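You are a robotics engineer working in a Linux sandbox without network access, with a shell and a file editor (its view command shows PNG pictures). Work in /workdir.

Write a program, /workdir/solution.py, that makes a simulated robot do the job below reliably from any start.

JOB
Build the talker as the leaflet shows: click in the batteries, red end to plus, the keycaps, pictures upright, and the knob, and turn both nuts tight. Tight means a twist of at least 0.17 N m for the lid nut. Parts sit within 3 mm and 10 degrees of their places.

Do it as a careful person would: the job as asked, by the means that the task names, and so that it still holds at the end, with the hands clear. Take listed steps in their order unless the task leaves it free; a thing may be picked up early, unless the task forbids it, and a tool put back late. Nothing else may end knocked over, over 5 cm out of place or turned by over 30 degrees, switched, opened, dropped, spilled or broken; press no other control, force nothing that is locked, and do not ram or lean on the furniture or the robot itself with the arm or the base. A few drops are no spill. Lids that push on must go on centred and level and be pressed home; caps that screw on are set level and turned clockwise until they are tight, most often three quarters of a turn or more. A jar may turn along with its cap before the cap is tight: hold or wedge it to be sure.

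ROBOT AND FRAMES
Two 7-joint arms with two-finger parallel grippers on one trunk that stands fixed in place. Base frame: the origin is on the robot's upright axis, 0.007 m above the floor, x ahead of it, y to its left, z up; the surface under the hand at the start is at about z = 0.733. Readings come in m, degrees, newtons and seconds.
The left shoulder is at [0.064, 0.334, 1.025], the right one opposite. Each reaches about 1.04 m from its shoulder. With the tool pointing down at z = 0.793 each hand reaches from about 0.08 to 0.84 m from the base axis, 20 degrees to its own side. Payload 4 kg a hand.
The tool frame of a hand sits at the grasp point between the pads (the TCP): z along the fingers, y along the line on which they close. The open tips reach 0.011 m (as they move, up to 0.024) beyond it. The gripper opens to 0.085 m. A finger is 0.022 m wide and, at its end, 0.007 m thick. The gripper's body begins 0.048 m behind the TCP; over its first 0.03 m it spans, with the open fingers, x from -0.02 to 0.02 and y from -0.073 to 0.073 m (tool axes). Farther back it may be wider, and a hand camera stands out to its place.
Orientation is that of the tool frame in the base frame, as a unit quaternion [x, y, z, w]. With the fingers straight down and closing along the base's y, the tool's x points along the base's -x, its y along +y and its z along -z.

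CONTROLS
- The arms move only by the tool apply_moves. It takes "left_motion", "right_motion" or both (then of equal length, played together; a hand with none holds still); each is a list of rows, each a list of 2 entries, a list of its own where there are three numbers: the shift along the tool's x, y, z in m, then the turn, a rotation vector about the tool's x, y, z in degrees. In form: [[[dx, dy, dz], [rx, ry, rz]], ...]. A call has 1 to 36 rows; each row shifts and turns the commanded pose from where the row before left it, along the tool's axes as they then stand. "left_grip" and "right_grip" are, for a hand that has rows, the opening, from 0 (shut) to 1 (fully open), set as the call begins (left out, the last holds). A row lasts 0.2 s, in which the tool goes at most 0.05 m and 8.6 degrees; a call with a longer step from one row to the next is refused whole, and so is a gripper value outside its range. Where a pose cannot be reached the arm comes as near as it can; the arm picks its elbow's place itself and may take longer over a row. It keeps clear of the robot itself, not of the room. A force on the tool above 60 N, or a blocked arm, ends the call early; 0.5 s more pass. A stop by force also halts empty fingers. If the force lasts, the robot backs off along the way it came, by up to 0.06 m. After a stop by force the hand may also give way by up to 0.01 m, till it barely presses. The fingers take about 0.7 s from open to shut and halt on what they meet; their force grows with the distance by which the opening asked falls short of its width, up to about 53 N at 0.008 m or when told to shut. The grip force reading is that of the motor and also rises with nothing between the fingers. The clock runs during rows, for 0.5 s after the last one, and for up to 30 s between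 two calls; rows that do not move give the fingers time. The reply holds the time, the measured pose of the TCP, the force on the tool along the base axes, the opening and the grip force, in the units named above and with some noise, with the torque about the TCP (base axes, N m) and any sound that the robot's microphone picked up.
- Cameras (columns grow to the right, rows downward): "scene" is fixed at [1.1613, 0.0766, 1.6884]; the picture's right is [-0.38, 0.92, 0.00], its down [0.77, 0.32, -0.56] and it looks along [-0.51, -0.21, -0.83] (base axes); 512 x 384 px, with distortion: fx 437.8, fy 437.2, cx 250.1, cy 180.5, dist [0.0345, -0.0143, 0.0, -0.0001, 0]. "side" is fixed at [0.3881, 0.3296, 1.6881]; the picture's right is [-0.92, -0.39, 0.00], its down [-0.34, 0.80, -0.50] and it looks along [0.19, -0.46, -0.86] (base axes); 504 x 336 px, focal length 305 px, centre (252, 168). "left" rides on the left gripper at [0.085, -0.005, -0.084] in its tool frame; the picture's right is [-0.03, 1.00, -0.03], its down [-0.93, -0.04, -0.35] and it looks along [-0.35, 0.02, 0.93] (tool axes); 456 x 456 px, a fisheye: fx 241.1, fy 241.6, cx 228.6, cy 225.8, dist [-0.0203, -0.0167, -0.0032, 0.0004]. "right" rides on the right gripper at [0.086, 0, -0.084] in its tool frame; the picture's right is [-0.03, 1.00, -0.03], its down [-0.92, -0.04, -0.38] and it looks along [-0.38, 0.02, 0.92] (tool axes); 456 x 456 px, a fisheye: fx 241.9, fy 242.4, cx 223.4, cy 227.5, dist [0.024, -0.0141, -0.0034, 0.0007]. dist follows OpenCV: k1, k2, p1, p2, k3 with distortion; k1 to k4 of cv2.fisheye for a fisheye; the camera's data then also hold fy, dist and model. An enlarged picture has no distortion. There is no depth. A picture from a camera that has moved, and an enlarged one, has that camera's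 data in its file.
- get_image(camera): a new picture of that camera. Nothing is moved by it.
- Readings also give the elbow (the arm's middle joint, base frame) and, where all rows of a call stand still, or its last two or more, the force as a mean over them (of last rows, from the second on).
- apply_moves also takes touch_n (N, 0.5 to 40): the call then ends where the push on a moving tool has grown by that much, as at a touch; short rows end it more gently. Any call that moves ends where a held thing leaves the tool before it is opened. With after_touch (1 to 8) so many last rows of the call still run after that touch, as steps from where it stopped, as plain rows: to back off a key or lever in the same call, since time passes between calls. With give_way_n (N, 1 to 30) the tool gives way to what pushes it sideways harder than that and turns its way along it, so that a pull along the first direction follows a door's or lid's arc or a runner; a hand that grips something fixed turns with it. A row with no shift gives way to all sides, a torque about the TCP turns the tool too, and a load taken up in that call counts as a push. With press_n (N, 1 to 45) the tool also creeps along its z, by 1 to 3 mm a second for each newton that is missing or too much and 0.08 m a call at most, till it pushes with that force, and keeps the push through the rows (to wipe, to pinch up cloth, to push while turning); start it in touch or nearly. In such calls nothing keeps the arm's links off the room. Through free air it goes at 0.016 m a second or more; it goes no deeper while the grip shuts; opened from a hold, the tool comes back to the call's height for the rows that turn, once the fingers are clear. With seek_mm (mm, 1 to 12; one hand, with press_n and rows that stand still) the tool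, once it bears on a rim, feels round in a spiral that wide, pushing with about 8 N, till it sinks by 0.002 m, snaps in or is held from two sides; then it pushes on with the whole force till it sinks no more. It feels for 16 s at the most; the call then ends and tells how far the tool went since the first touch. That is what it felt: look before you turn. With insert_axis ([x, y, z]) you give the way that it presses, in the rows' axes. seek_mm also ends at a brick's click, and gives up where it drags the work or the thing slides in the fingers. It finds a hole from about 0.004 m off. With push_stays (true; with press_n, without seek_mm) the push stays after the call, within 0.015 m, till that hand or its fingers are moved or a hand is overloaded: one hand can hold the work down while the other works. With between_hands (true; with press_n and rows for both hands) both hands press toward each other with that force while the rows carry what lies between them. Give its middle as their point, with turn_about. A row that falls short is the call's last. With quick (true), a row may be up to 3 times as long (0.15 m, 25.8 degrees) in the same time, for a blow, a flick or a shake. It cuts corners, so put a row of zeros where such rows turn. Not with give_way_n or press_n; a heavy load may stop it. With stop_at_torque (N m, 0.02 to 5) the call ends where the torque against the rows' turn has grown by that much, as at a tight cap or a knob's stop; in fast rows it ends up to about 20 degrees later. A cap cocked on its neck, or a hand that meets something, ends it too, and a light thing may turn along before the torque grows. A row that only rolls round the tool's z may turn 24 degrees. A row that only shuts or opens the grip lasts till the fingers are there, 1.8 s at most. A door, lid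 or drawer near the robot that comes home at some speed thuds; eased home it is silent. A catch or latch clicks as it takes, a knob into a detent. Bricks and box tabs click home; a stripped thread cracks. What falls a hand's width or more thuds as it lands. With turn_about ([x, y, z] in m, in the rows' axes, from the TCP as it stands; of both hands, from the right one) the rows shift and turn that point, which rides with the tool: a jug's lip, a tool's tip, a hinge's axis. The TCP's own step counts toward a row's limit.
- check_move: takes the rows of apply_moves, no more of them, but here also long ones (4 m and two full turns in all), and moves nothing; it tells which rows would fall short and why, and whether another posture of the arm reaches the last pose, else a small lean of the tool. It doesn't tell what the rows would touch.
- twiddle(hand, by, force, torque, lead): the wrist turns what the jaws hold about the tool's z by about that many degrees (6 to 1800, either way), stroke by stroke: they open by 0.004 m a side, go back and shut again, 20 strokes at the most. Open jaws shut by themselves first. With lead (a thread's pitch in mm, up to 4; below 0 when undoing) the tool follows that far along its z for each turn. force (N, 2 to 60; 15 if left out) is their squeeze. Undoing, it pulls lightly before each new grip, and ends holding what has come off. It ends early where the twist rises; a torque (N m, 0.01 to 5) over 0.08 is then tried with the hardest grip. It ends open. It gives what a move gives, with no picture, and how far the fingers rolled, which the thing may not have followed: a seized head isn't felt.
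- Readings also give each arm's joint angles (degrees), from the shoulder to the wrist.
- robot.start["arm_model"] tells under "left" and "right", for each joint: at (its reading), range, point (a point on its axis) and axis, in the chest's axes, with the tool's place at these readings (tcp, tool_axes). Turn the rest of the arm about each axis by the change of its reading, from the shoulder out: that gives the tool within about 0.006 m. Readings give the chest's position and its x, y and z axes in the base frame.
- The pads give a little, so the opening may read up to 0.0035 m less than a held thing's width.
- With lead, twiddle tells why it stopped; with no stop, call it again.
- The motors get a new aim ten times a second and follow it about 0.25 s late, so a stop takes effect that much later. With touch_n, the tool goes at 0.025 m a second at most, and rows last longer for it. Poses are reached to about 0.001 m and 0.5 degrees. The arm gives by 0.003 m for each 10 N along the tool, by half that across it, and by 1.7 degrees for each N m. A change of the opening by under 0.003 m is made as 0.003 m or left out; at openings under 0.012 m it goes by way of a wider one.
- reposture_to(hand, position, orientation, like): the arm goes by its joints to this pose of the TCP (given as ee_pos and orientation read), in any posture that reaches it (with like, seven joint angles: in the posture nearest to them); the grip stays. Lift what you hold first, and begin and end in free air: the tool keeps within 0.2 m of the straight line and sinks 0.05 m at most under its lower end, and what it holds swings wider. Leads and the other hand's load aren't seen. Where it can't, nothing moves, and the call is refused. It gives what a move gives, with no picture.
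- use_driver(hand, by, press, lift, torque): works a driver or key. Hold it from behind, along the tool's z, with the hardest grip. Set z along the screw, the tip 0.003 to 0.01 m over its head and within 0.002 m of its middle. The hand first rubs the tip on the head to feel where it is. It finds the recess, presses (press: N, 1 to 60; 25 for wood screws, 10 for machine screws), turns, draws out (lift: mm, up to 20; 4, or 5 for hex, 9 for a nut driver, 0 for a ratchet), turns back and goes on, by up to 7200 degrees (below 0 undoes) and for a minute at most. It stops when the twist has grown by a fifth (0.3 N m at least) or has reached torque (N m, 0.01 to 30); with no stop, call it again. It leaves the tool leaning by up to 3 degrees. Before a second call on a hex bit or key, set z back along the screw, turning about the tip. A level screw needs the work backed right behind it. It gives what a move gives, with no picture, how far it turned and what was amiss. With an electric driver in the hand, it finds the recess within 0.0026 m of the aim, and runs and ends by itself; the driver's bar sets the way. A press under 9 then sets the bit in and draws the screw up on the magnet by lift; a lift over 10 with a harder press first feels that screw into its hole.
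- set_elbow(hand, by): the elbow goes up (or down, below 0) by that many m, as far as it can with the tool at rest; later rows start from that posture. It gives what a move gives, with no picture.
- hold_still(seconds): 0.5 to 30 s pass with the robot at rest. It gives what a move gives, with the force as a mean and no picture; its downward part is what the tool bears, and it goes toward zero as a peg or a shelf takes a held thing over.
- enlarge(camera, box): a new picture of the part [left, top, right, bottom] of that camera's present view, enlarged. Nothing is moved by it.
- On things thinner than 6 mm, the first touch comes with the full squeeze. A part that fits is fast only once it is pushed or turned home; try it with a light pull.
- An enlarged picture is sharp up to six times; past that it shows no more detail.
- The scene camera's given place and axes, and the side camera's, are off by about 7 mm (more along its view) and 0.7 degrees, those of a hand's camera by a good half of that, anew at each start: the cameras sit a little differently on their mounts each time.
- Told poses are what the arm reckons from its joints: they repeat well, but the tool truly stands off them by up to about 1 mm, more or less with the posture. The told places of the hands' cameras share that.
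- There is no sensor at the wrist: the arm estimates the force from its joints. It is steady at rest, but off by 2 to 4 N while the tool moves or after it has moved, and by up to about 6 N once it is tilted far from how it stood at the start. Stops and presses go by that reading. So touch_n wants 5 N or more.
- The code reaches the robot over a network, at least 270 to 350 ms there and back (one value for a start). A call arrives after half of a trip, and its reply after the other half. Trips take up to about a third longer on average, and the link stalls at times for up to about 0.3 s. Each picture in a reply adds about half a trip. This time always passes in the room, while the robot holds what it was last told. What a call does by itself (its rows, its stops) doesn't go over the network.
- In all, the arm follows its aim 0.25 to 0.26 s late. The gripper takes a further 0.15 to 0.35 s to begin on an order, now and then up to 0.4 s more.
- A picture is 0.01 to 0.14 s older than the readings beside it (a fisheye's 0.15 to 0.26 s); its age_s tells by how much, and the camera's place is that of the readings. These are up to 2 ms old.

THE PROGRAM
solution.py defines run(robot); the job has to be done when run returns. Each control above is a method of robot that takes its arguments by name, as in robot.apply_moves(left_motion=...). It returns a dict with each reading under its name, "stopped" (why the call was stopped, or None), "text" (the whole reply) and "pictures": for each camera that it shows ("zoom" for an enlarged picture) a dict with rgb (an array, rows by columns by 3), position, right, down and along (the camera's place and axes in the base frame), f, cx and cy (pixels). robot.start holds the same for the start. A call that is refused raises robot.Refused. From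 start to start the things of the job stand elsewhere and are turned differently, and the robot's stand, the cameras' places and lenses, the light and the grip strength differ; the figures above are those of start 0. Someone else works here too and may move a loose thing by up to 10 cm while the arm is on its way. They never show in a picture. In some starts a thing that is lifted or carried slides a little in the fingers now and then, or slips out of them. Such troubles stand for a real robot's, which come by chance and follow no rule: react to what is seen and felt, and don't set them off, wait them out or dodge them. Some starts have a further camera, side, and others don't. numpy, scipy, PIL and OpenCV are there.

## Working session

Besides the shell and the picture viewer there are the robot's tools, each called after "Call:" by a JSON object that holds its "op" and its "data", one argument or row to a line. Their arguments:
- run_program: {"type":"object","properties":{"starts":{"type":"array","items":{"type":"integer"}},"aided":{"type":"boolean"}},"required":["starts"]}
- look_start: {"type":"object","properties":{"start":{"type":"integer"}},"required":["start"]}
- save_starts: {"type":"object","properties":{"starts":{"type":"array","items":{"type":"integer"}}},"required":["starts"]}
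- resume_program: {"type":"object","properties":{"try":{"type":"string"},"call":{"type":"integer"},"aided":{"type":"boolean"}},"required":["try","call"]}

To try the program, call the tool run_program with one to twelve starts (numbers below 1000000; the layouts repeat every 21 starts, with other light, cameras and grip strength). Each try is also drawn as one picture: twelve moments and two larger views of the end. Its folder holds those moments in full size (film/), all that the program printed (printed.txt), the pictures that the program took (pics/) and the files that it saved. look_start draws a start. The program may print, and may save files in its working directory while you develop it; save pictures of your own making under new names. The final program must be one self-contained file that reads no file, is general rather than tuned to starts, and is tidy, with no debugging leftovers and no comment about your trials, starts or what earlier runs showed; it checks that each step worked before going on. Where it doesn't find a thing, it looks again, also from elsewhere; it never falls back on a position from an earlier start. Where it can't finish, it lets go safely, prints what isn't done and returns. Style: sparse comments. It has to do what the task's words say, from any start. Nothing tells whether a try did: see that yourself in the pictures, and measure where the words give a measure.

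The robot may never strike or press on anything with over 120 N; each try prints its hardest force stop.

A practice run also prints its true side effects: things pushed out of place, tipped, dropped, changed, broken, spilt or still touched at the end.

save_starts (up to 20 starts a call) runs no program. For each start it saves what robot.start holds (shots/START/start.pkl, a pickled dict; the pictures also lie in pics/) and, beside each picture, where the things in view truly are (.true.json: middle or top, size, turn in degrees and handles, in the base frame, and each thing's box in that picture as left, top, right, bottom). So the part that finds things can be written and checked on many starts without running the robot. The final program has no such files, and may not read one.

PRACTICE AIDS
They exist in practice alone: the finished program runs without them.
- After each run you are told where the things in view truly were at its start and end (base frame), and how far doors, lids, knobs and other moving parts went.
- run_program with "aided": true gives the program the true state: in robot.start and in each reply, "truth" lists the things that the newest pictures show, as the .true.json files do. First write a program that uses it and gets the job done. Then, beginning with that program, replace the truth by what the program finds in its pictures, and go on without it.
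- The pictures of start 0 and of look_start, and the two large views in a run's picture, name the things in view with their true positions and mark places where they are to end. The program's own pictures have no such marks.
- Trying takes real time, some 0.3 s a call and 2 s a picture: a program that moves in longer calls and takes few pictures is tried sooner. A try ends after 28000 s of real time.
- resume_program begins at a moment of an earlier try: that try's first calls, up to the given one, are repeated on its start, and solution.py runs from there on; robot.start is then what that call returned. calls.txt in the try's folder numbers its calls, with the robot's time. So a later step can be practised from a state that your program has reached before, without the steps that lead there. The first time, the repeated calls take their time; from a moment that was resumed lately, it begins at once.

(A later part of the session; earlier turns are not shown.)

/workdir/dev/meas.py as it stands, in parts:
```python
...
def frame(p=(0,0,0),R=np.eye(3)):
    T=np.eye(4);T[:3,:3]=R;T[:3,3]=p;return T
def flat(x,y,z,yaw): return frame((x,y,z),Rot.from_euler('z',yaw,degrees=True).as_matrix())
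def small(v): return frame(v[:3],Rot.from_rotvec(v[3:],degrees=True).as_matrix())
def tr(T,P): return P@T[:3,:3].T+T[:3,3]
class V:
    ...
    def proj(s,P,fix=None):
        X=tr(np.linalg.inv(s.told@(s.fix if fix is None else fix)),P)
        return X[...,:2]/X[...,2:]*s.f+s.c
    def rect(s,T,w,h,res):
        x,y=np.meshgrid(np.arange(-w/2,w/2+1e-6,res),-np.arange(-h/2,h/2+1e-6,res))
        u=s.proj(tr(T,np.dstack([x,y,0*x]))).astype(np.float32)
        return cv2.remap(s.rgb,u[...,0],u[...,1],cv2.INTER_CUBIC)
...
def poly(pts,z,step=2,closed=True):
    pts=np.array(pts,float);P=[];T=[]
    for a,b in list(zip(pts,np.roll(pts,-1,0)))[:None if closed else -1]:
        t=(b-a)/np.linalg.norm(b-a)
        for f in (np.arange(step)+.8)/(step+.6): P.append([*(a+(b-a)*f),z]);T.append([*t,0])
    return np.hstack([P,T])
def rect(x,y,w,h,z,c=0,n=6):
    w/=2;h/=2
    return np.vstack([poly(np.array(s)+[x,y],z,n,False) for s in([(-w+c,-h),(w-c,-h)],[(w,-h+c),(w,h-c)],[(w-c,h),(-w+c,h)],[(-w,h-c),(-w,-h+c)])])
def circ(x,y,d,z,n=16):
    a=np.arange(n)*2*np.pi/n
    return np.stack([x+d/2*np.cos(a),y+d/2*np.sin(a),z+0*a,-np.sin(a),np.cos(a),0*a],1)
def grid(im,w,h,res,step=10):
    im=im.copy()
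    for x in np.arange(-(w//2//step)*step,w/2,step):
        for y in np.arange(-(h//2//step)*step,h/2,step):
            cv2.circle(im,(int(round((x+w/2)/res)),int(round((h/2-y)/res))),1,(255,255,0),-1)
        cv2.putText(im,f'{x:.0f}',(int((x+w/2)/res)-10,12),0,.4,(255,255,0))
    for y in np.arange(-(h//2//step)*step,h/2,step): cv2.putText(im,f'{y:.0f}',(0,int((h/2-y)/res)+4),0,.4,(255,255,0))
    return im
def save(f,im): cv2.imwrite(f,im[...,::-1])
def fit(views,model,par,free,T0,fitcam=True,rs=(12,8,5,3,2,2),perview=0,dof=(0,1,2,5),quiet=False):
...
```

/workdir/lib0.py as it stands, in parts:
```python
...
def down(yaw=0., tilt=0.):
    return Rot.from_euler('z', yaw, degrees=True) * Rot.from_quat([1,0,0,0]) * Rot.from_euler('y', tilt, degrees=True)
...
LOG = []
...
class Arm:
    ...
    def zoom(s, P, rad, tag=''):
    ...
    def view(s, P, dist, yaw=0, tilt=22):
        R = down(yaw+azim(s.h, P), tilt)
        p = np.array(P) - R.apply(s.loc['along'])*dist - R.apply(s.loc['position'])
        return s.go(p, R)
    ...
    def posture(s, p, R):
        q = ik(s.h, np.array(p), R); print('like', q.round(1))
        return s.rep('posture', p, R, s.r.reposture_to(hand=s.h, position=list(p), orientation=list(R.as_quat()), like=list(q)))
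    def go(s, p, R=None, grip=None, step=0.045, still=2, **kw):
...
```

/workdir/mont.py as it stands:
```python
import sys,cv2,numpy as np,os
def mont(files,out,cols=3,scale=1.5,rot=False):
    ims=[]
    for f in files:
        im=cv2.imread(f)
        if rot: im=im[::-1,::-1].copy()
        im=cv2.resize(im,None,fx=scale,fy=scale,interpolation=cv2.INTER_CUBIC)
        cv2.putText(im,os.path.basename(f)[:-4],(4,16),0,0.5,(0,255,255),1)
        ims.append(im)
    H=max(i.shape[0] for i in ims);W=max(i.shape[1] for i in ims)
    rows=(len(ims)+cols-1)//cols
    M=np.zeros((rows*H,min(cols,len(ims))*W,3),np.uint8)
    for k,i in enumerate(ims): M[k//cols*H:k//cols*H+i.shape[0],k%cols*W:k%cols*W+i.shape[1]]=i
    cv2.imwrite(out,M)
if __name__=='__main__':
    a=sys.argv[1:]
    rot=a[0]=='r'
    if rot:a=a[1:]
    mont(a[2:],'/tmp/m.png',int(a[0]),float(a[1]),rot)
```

View /tmp/m.png

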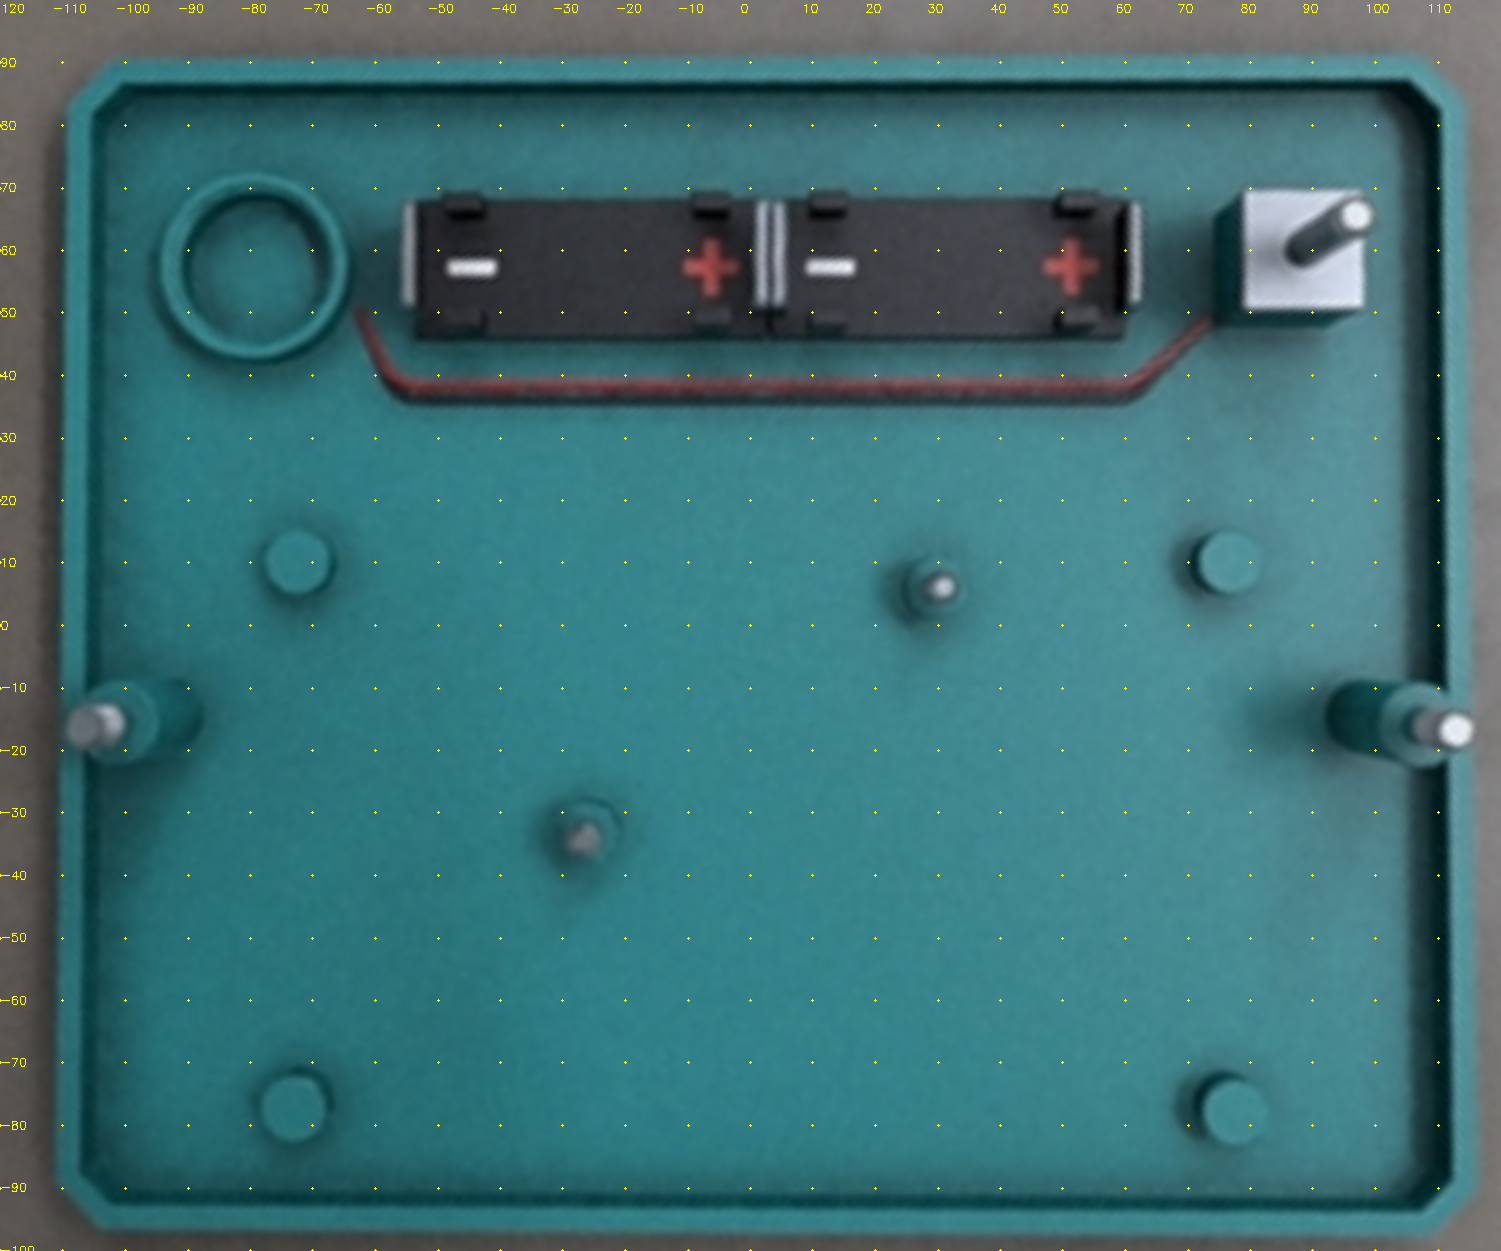

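```bash
cd /workdir/dev && cat > m1.py <<'E'
from meas import *
L=pickle.load(open('../runs/007_start0/log.pkl','rb'))
vs=[V(l['pic']) for l in L if l['tag']=='talker case']
T=flat(677,-195,733,-108)
F=frame((0,55,6));res=.25
ims=[v.rect(T@F,150,50,res) for v in vs]
save('/tmp/m1.png',np.vstack([grid(i,150,50,res) for i in ims[:6]]))
obs=[]
for v,im in zip(vs,ims):
    im=im.astype(np.float32);red=cv2.GaussianBlur(im[...,0]-im[...,1],(0,0),6)
    red=red-cv2.GaussianBlur(red,(0,0),12)
    g=im.mean(2);wh=cv2.GaussianBlur(g,(0,0),sigmaX=12,sigmaY=3);wh=wh-(np.roll(wh,16,0)+np.roll(wh,-16,0))/2
    o=[]
    for x,m in((-46,wh),(-8,red),(10,wh),(48,red)):
        cx=int((x+75)/res);cy=100;w=m[cy-30:cy+30,cx-24:cx+24]
        k=np.maximum(w-.7*w.max(),0);yy,xx=np.mgrid[cy-30:cy+30,cx-24:cx+24]
        o.append([(k*xx).sum()/k.sum()*res-75,25-(k*yy).sum()/k.sum()*res,0])
    print(np.array(o)[:,:2].ravel())
    obs.append(v.proj(tr(T@F,np.array(o))))
def r(x): return np.r_[np.concatenate([(v.proj(tr(T,x[6:].reshape(4,3)),small(x[:6]))-o).ravel() for v,o in zip(vs,obs)]),x[:6]/[5,5,5,.5,.5,.5]*.3]
s=least_squares(r,np.r_[np.zeros(6),np.ravel([(x,55,6) for x in(-46,-8,10,48)])],loss='soft_l1')
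print(s.x[:6],s.x[6:].reshape(4,3));print(s.fun[:-6].reshape(9,-1).round(1))
pickle.dump((small(s.x[:6]),T),open('case0.pkl','wb'))
E
python3 m1.py
```

```text
[-44.371   0.162  -6.64   -0.007  12.947   0.172  50.846   0.077]
[-44.033  -1.01   -5.808  -1.135  13.777  -0.999  52.254  -1.101]
[-44.361   1.4    -6.963   1.283  12.571   1.353  50.185   1.206]
[-41.682   5.027  -3.102   5.06   15.154   4.954  53.524   5.103]
[-44.626  -6.626  -8.269   0.274   9.96   -6.592  47.454   0.055]
[-43.729   3.829  -5.807   3.756  13.507   3.758  51.631   3.642]
[-50.304  -0.26  -12.69   -0.309   6.945  -0.215  45.046  -0.309]
[-51.455   6.692  -8.05    0.039   5.28    6.721  43.069   6.183]
[-47.571   1.592  -9.964   1.399   9.603   1.397  47.36    1.161]
[  1.476 -18.128  11.961  -3.344  -0.313   1.243] [[-42.429  56.112   7.877]
 [ -6.818  55.069   7.256]
 [ 11.522  54.897   8.55 ]
 [ 47.228  53.908   8.601]]
[[ 0.  -0.9  0.2 -0.3  0.3 -0.6  0.2 -0.3]
 [ 0.1  0.1 -0.  -0.2  0.3 -0.  -0.3 -0.5]
 [-0.3 -0.9 -0.2  0.2 -0.1 -0.5 -0.   0.1]
 [-0.4  0.2 -1.3 -1.8 -1.  -0.3 -1.6 -2.2]
 [ 1.9 10.6  0.3  3.9  1.1 11.  -0.   5.1]
 [ 0.4  0.5 -0.7  0.9 -0.4  0.8 -1.1 -0.1]
 [ 0.3 -0.6  0.6 -0.5  0.2 -0.   0.6 -0. ]
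 [ 1.4 -3.1 -2.4  5.   0.8 -0.9 -0.4  0.1]
 [ 0.7  1.4  0.4  1.2 -0.3  0.3 -0.2 -0.7]]
```

```bash
cd /workdir/dev && python3 - <<'E'
s=open('m1.py').read()
s=s.replace("    o=[]\n","""    o=[]
    tm=cv2.matchTemplate(ims[len(obs)],ims[0][70:130,100:520],cv2.TM_CCOEFF_NORMED);dy,dx=np.array(np.unravel_index(tm.argmax(),tm.shape))-[70,100]
""").replace("((-46,wh),(-8,red),(10,wh),(48,red))","((-44.4,wh),(-6.6,red),(13,wh),(50.8,red))").replace("cx=int((x+75)/res);cy=100","cx=int((x+75)/res)+dx;cy=100+dy")
open('m1.py','w').write(s)
E
python3 m1.py
```

```text
[-44.371   0.162  -6.64   -0.007  12.957   0.172  50.846   0.077]
[-44.033  -1.01   -5.808  -1.135  14.     -0.998  52.282  -1.101]
[-44.361   1.4    -6.963   1.283  12.571   1.353  50.185   1.206]
[-41.038   5.031  -2.776   5.058  17.201   5.041  55.294   5.088]
[-45.388  11.451  -7.272  12.031  12.877  11.268  50.635  11.837]
[-43.729   3.829  -5.807   3.756  13.628   3.758  51.631   3.642]
[-50.73   -0.262 -12.805  -0.306   6.94   -0.215  45.046  -0.309]
[-53.71    6.7   -16.576   6.461   4.47    6.727  42.839   6.419]
[-47.571   1.592  -9.964   1.399   9.603   1.397  47.36    1.161]
[ 2.97  -2.225 -0.493  0.296 -0.625  0.393] [[-45.1    58.083  10.654]
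 [ -7.939  57.524  11.288]
 [ 11.455  57.503  10.806]
 [ 48.61   57.091  10.836]]
[[ 0.  -0.2  0.  -0.4  0.1 -0.2  0.1 -0.2]
 [-0.   0.1 -0.2  0.2 -0.2  0.1 -0.3  0.1]
 [-0.2 -0.2 -0.3 -0.5 -0.2 -0.3 -0.1 -0.4]
 [-0.2  0.1 -0.1  0.2  0.  -0.1 -0.   0.1]
 [ 0.3  0.1  0.1 -0.1  0.4  0.2 -0.3 -0.2]
 [ 0.3  0.3  0.1 -0.1  0.   0.4 -0.1  0.1]
 [ 0.4 -0.3  0.4  0.1  0.5 -0.2  0.3 -0.2]
 [-0.   0.1 -0.7 -0.5  0.  -0.1 -0.2  0.2]
 [-0.   0.4 -0.1  0.3 -0.   0.4 -0.1  0.4]]
```

```bash
cd /workdir/dev && cat > m2.py <<'E'
from meas import *
L=pickle.load(open('../runs/007_start0/log.pkl','rb'))
fix,T=pickle.load(open('case0.pkl','rb'))
vs=[V(l['pic'],fix) for l in L if l['tag']=='talker case']
T=T@flat(1.5,0,0,-.5)
out=[]
for z in (10,16,24,30,36,43):
    ims=np.array([v.rect(T@frame((0,0,z)),240,200,.36) for v in vs])
    im=grid(np.median(ims,0).astype(np.uint8),240,200,.36,20);cv2.putText(im,str(z),(300,300),0,1,(255,255,255));out.append(im)
save('/tmp/m.png',np.vstack([np.hstack(out[:3]),np.hstack(out[3:])]))
E
python3 m2.py
```

```text
(no output)
```

View /tmp/m.png

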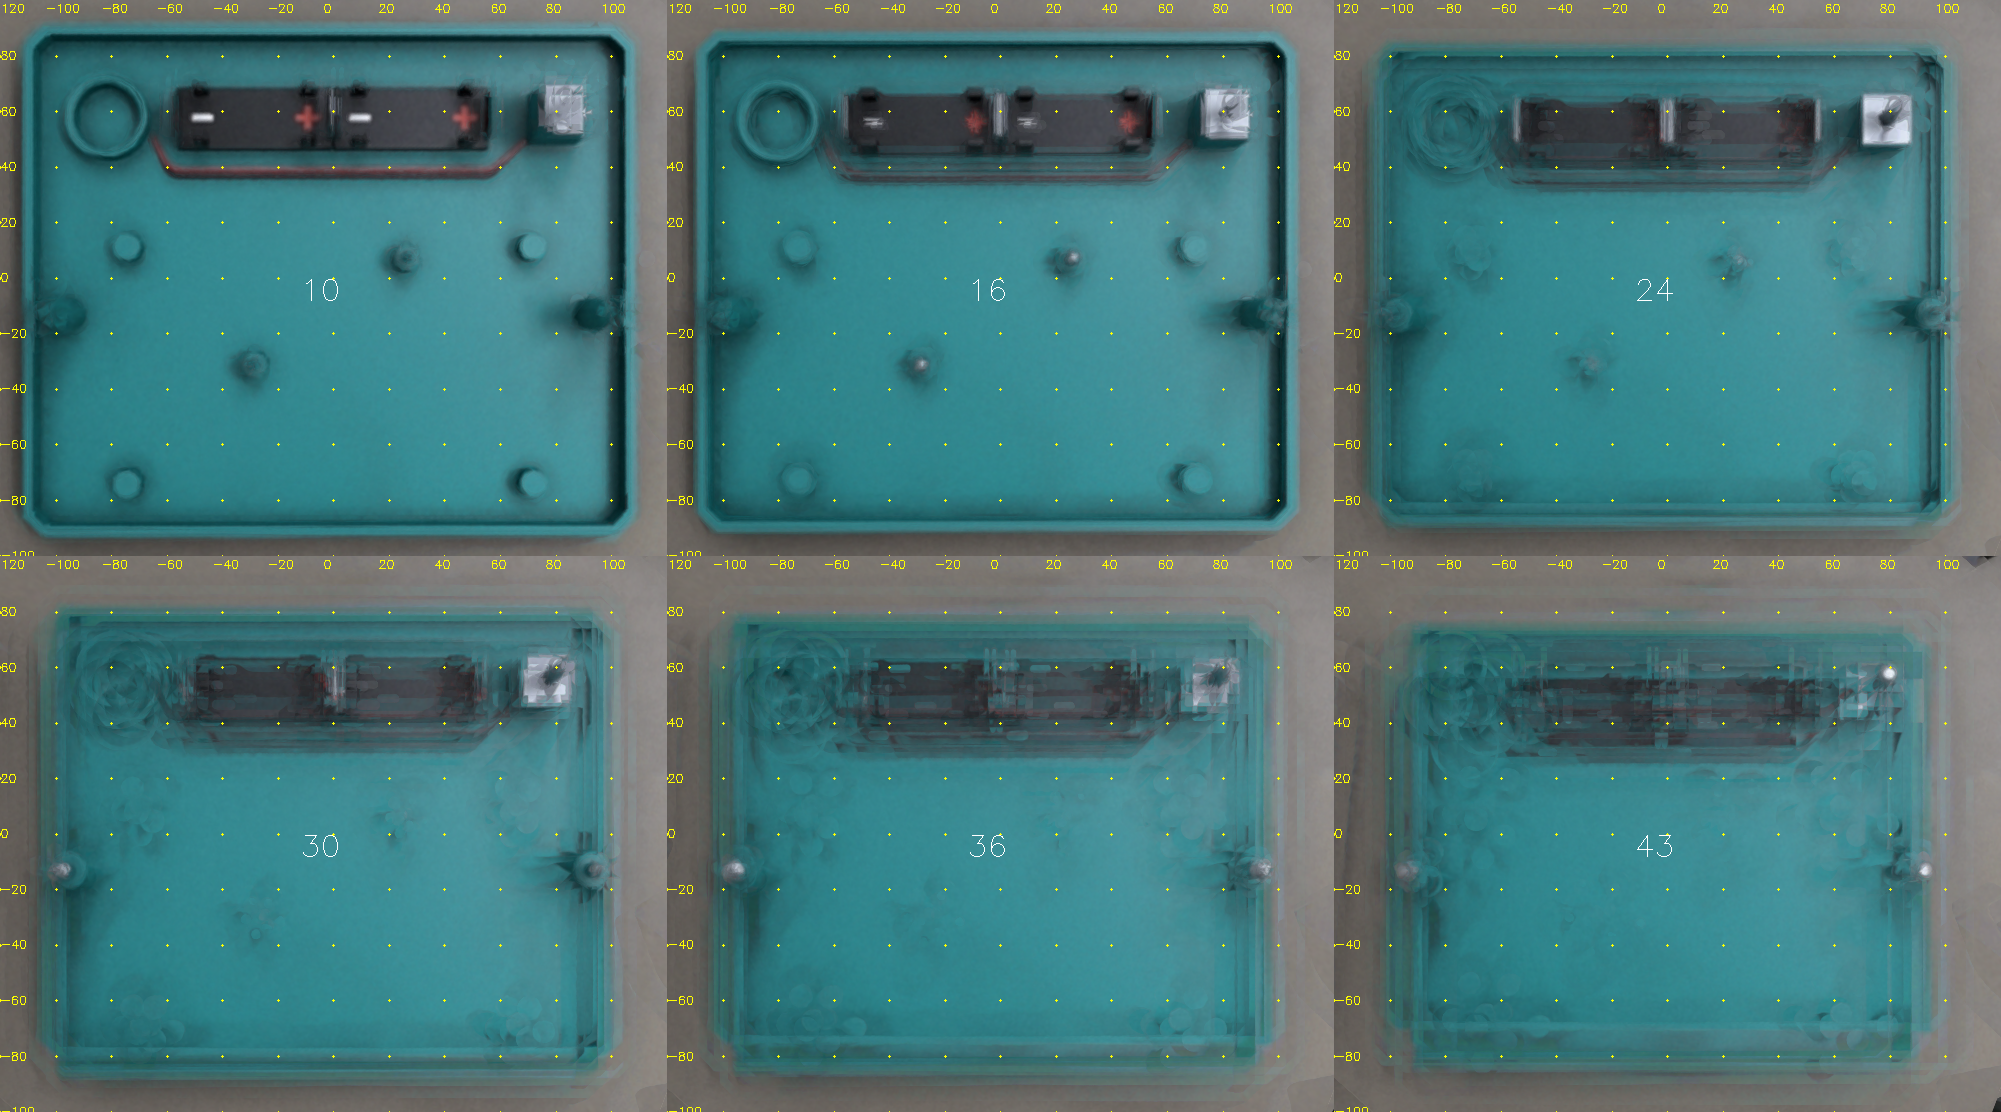

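```bash
cd /workdir/dev && cat > m2.py <<'E'
from meas import *
L=pickle.load(open('../runs/007_start0/log.pkl','rb'))
fix,T=pickle.load(open('case0.pkl','rb'))
vs=[V(l['pic'],fix) for l in L if l['tag']=='talker case']
T=T@flat(0,-.5,0,-.5)
def plus(x,y,l,w,z):
    l/=2;w/=2
    return poly(np.array([(l,-w),(l,w),(w,w),(w,l),(-w,l),(-w,w),(-l,w),(-l,-w),(-w,-w),(-w,-l),(w,-l),(w,-w)])+[x,y],z,1)
def model(p):
    g=type('P',(),p)
    return np.vstack([rect(0,0,g.w,g.h,g.z,8,24),rect(0,0,g.wi,g.hi,g.z,8,24),circ(g.rx,g.ry,g.rd,g.rz,24),circ(g.rx,g.ry,g.ri,g.rz,24),
     *[circ(x*g.sx,y,g.sd,g.sz) for x in(-1,1) for y in(g.sy1,g.sy2)],rect(g.px,g.py,g.pw,g.pw,g.pz,1),circ(g.shx,g.shy,g.shd,g.shz),
     circ(g.t1x,g.t1y,g.td,g.tz),circ(g.t2x,g.t2y,g.td,g.tz),circ(g.t1x,g.t1y,g.pod,g.poz),circ(g.t2x,g.t2y,g.pod,g.poz),
     circ(g.p1x,g.p1y,g.pid,g.piz,10),circ(g.p2x,g.p2y,g.pid,g.piz,10),
     rect(g.hx,g.hy,g.hw,g.hh,g.hz,1,12),*[rect(x-g.md,g.my,g.ml,g.mw,g.hz,.5,4) for x in(g.b1,g.b2)],*[plus(x+g.md,g.my,g.ml,g.mw,g.hz) for x in(g.b1,g.b2)]])
par=dict(w=216,h=180,z=13.5,wi=209,hi=173,rx=-80.5,ry=57.5,rd=29,ri=23.5,rz=13,sx=73,sy1=11.5,sy2=-73.5,sd=10,sz=12,px=81,py=57.5,pw=18,pz=24,shx=81,shy=58,shd=4.5,shz=43.5,t1x=-94.5,t1y=-12.5,t2x=94.5,t2y=-12.5,td=4.5,tz=41,pod=12,poz=29,p1x=-28,p1y=-31,p2x=27.5,p2y=7.5,pid=3,piz=18,hx=1.7,hy=57.5,hw=112,hh=22,hz=10.8,b1=-26.5,b2=30,md=18.6,my=57.5,ml=8,mw=2.4)
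if __name__=='__main__':
    free=[k for k in par if k!='hz']
    fix,T,p=fit(vs,model,par,free,T,fitcam=False,rs=(3,3,2),quiet=True)
    fix,T,p=fit(vs,model,p,free,T,rs=(2,2,1.5),perview=.3)
    print(fix[:3,3],Rot.from_matrix(fix[:3,:3]).as_rotvec(degrees=True))
    pickle.dump((fix,T,p),open('case1.pkl','wb'))
E
python3 m2.py
cd /workdir && cp lib0.py solution.py; cat >> solution.py <<'E'
def run(robot):
    R = Arm(robot, 'right'); L = Arm(robot, 'left')
    T = {}
    for t in robot.start['truth']: T.setdefault(t['name'], t)
    L.posture([0.4, 0.4, 1.05], down(0))
    R.posture([0.6, -0.2, 1.0], down(0))
    for g in (1,.75,.5,.3,.15,0):
        R.go(R.p, grip=g, still=6); R.zoom(R.p-[0,0,-.005], .065 if g > .4 else .04, 'fingers')
    robot.get_image(camera='right')
    R.go(R.p, grip=1)
    C = np.array(T['talker case']['centre']); C[2] = .733; Z = Rot.from_euler('z', -108.5, degrees=True)
    for yaw, tilt in [(0,22),(-70,-15),(70,-15),(0,-10)]:
        if R.view(C+[0.01,0,.015], 0.19, yaw, tilt):
            R.zoom(C, .13, 'talker case')
            for P, rad in [((81,57,30),.03),((94,-12,30),.03),((28,7,15),.03),((-26,57,15),.04),((-80,57,13),.03)]: R.zoom(C+Z.apply(P)/1000, rad, 'case detail')
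    for n, rad in [('drink keycap',.035),('yes keycap',.035),('no keycap',.035)]:
        P = T[n]['centre']
        for yaw, tilt in [(0,20),(0,-15)]:
            if R.view(P, 0.2, yaw, tilt): R.zoom(P, rad, n)
    R.go([.5,-.4,1.0], down(0))
    L.go([0.55, 0.3, 0.95], down(0))
    for n, rad in [('help keycap',.035),('eat keycap',.035)]:
        P = T[n]['centre']
        for yaw, tilt in [(0,20),(0,-15),(90,-10),(-90,-10)]:
            if yaw < 0: L.view(P, .2, 0, 0)
            if L.view(P, 0.2, yaw, tilt): L.zoom(P, rad, n)
    P = T['talker lid']['centre']
    for yaw, tilt in [(0,22),(0,50),(50,30),(130,-25),(0,30),(-50,30),(-130,-25)]:
        if L.view(P, 0.25, yaw, tilt): L.zoom(P, .14, 'talker lid')
    pickle.dump(LOG, open('log.pkl','wb'))
E
```

```text
median px 0.119 4608 cam [-1.485 -0.582  0.217 -0.131  0.33  -0.487] pose [ 676.117 -194.831  733.012] [-107.958    0.       0.   ]
{'w': 217.97, 'h': 181.64, 'z': 13.44, 'wi': 210.46, 'hi': 174.21, 'rx': -79.42, 'ry': 58.62, 'rd': 29.12, 'ri': 23.96, 'rz': 13.1, 'sx': 72.57, 'sy1': 12.15, 'sy2': -72.53, 'sd': 9.38, 'sz': 12.14, 'px': 80.85, 'py': 58.7, 'pw': 17.8, 'pz': 22.03, 'shx': 80.68, 'shy': 58.62, 'shd': 3.61, 'shz': 43.82, 't1x': -94.59, 't1y': -11.89, 't2x': 94.81, 't2y': -11.95, 'td': 3.88, 'tz': 40.96, 'pod': 12.1, 'poz': 28.42, 'p1x': -27.21, 'p1y': -30.17, 'p2x': 27.27, 'p2y': 8.11, 'pid': 2.61, 'piz': 19.46, 'hx': 1.0, 'hy': 58.53, 'hw': 112.27, 'hh': 21.87, 'b1': -26.86, 'b2': 29.56, 'md': 18.83, 'my': 58.55, 'ml': 7.67, 'mw': 2.59}
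[[ 0.026 -0.137 -0.143  0.006  0.003  0.002]
 [ 0.049  0.06   0.252 -0.001  0.005 -0.   ]
 [-0.326 -0.214 -0.311  0.013 -0.014 -0.002]
 [ 0.01   0.114  0.197 -0.005  0.001  0.   ]
 [ 0.185  0.003 -0.071 -0.003  0.011  0.   ]
 [ 0.036  0.208  0.208 -0.012  0.006  0.009]
 [ 0.234 -0.135  0.012  0.007  0.006  0.   ]
 [-0.03  -0.038 -0.096  0.001 -0.006  0.   ]
 [-0.189  0.137 -0.048 -0.007 -0.011 -0.012]]
[ 1.487 -2.818 -0.295] [ 0.167 -0.294 -0.094]
```

Call:
{"op": "run_program", "data": {
  "starts": [0],
  "aided": true
}}

```text
start 0: the program ran to its end; ended at 147 s after 88 calls; force stops 0; side effects: none; picture: runs/009_start0/film.png
truly, at the start (base frame, m): talker case middle [0.677, -0.195, 0.755], turned -108.0 degrees; speaker middle [0.821, -0.253, 0.744], turned 25.0 degrees; switch board middle [0.802, -0.57, 0.743], turned 164.0 degrees; talker lid middle [0.757, 0.046, 0.752], turned -113.0 degrees; battery middle [0.472, -0.594, 0.74], turned -32.0 degrees; battery middle [0.44, -0.451, 0.74], turned -73.0 degrees; more keycap middle [0.595, -0.458, 0.741], turned 34.0 degrees; drink keycap middle [0.601, -0.643, 0.741], turned -3.0 degrees; eat keycap middle [0.622, 0.123, 0.741], turned -138.0 degrees; yes keycap middle [0.567, -0.557, 0.741], turned 134.0 degrees; no keycap middle [0.531, -0.074, 0.741], turned -60.0 degrees; help keycap middle [0.613, 0.295, 0.741], turned 82.0 degrees; lid nut middle [0.521, -0.163, 0.739], turned -37.0 degrees; lid nut middle [0.765, -0.367, 0.739], turned 1.0 degrees; volume knob middle [0.427, -0.547, 0.742], turned -79.0 degrees; battery rest middle [0.49, -0.366, 0.737], turned -86.0 degrees
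truly, at the end (base frame, m): talker case middle [0.677, -0.195, 0.755], turned -108.0 degrees; speaker middle [0.821, -0.253, 0.744], turned 25.0 degrees; switch board middle [0.802, -0.57, 0.743], turned 164.0 degrees; talker lid middle [0.757, 0.046, 0.752], turned -113.0 degrees; battery middle [0.472, -0.594, 0.74], turned -32.0 degrees; battery middle [0.44, -0.451, 0.74], turned -73.0 degrees; more keycap middle [0.595, -0.458, 0.741], turned 34.0 degrees; drink keycap middle [0.601, -0.643, 0.741], turned -3.0 degrees; eat keycap middle [0.622, 0.123, 0.741], turned -138.0 degrees; yes keycap middle [0.567, -0.557, 0.741], turned 134.0 degrees; no keycap middle [0.531, -0.074, 0.741], turned -60.0 degrees; help keycap middle [0.613, 0.295, 0.741], turned 82.0 degrees; lid nut middle [0.521, -0.163, 0.739], turned -37.0 degrees; lid nut middle [0.765, -0.367, 0.739], turned 1.0 degrees; volume knob middle [0.427, -0.547, 0.742], turned -79.0 degrees; battery rest middle [0.49, -0.366, 0.737], turned -86.0 degrees
0.0852 0.1 104.4 []
  eat keycap [187. 184. 271. 268.] 1280.4 225.3 226.7 [[227. 224.]]
go left [0.6344 0.1175 0.8441] err [-1.  -0.6 -0.8] [ 0.07 -0.3  -0.01] [19.0, 66.0, -5.3, 34.1, 4.6, 95.3, -1.8] None [-0.5, -0.7, -0.5] 0.0852 0.0 107.5 []
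  eat keycap [185. 183. 270. 268.] 1264.8 233.7 229.2 [[230. 221.]]
go left [0.6244 0.1269 0.8449] err [0.7 0.2 0.1] [ 0.07 -0.15 -0.19] [18.0, 50.3, 7.3, 67.0, -17.3, 65.3, -75.5] None [0.0, 1.4, -1.0] 0.0852 0.1 111.7 []
  eat keycap [186. 184. 270. 268.] 1280.4 230.9 226.7 [[231. 225.]]
go left [0.6089 0.1269 0.8441] err [-0.5  0.2  0.1] [0.15 0.21 0.29] [15.8, 48.0, -8.7, 71.8, 7.5, 60.5, -4.8] None [0.3, 0.0, -0.4] 0.0852 0.0 115.8 []
go left [0.6196 0.1191 0.8449] err [-0.  -0.1 -0.2] [ 0.03  0.1  -0.19] [14.5, 52.5, -23.7, 67.1, 30.9, 67.9, 67.1] None [-1.1, -1.0, -1.3] 0.0852 0.0 119.4 []
  eat keycap [187. 184. 271. 268.] 1280.4 225.3 226.7 [[225. 225.]]
go left [0.7086 0.0659 0.8925] err [0.5 0.3 0.3] [-0.2  -0.    0.23] [17.1, 46.5, -9.4, 69.8, 10.0, 42.4, -6.0] None [1.0, -0.4, -1.2] 0.0852 0.0 123.5 []
  talker lid [ 94.  91. 363. 361.] 308.7 228.0 227.3 [[228. 227.]]
go left [0.6532 0.0885 0.8515] err [-0.7 -0.1 -0.8] [ 0.21  0.13 -0.05] [28.7, 41.8, 9.3, 115.6, 9.3, -27.5, -12.7] None [-0.2, -0.3, -1.4] 0.0852 0.0 126.4 []
  talker lid [ 94.  90. 364. 360.] 307.0 226.9 229.7 [[226. 228.]]
go left [0.6938 0.0128 0.8838] err [ 0.7 -0.3 -0.2] [ 0.32 -0.07  0.13] [54.8, 58.7, 42.2, 58.5, -10.5, 55.9, -57.4] None [-0.5, -1.2, -0.7] 0.0852 0.1 129.7 []
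  talker lid [ 94.  91. 364. 361.] 307.6 227.0 227.3 [[228. 227.]]
go left [0.7363 0.1098 0.8861] err [ 0.3 -0.2  0.4] [ 0.08 -0.22  0.05] [19.2, 56.6, 28.2, 54.0, -50.3, 70.1, -95.5] None [-0.3, -1.1, -1.1] 0.0852 0.2 133.9 []
  talker lid [ 94.  90. 364. 360.] 307.0 226.9 229.7 [[227. 228.]]
go left [0.691  0.0731 0.8838] err [-0.3  0.2 -0.3] [ 0.04  0.22 -0.07] [27.5, 41.0, 9.3, 86.8, -15.9, 23.0, 13.0] None [0.9, -1.1, -1.6] 0.0852 0.1 139.2 []
  talker lid [ 94.  91. 364. 361.] 307.6 227.0 227.3 [[227. 227.]]
go left [0.7353 0.114  0.8838] err [-0.4  0.2 -0.6] [-0.23 -0.16  0.09] [-2.5, 56.2, -21.5, 57.4, -10.9, 55.4, 69.8] None [0.3, 0.0, -1.2] 0.0852 0.2 142.3 []
  talker lid [ 92.  90. 363. 360.] 305.5 230.3 229.7 [[229. 228.]]
go left [0.6978 0.0146 0.8861] err [ 0.6 -1.   0.4] [-0.   -0.11 -0.16] [32.6, 55.6, -8.2, 52.8, 32.9, 64.1, 102.8] None [0.6, -1.1, -1.2] 0.0852 0.1 146.4 []
  talker lid [ 95.  90. 365. 360.] 307.1 224.6 229.7 [[226. 229.]]
```

```bash
cd /workdir && Z=$(ls runs/009_start0/pics/*zoom.png); python3 mont.py r 5 0.85 $(echo "$Z" | sed -n '1p;3p;4p;6p;14,18p') runs/009_start0/pics/0[1-9]*_right.png $(echo "$Z" | sed -n '31p;33p;35p;37p;41p;45p;46p;48p;51p;32p')
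```

```text
(no output)
```

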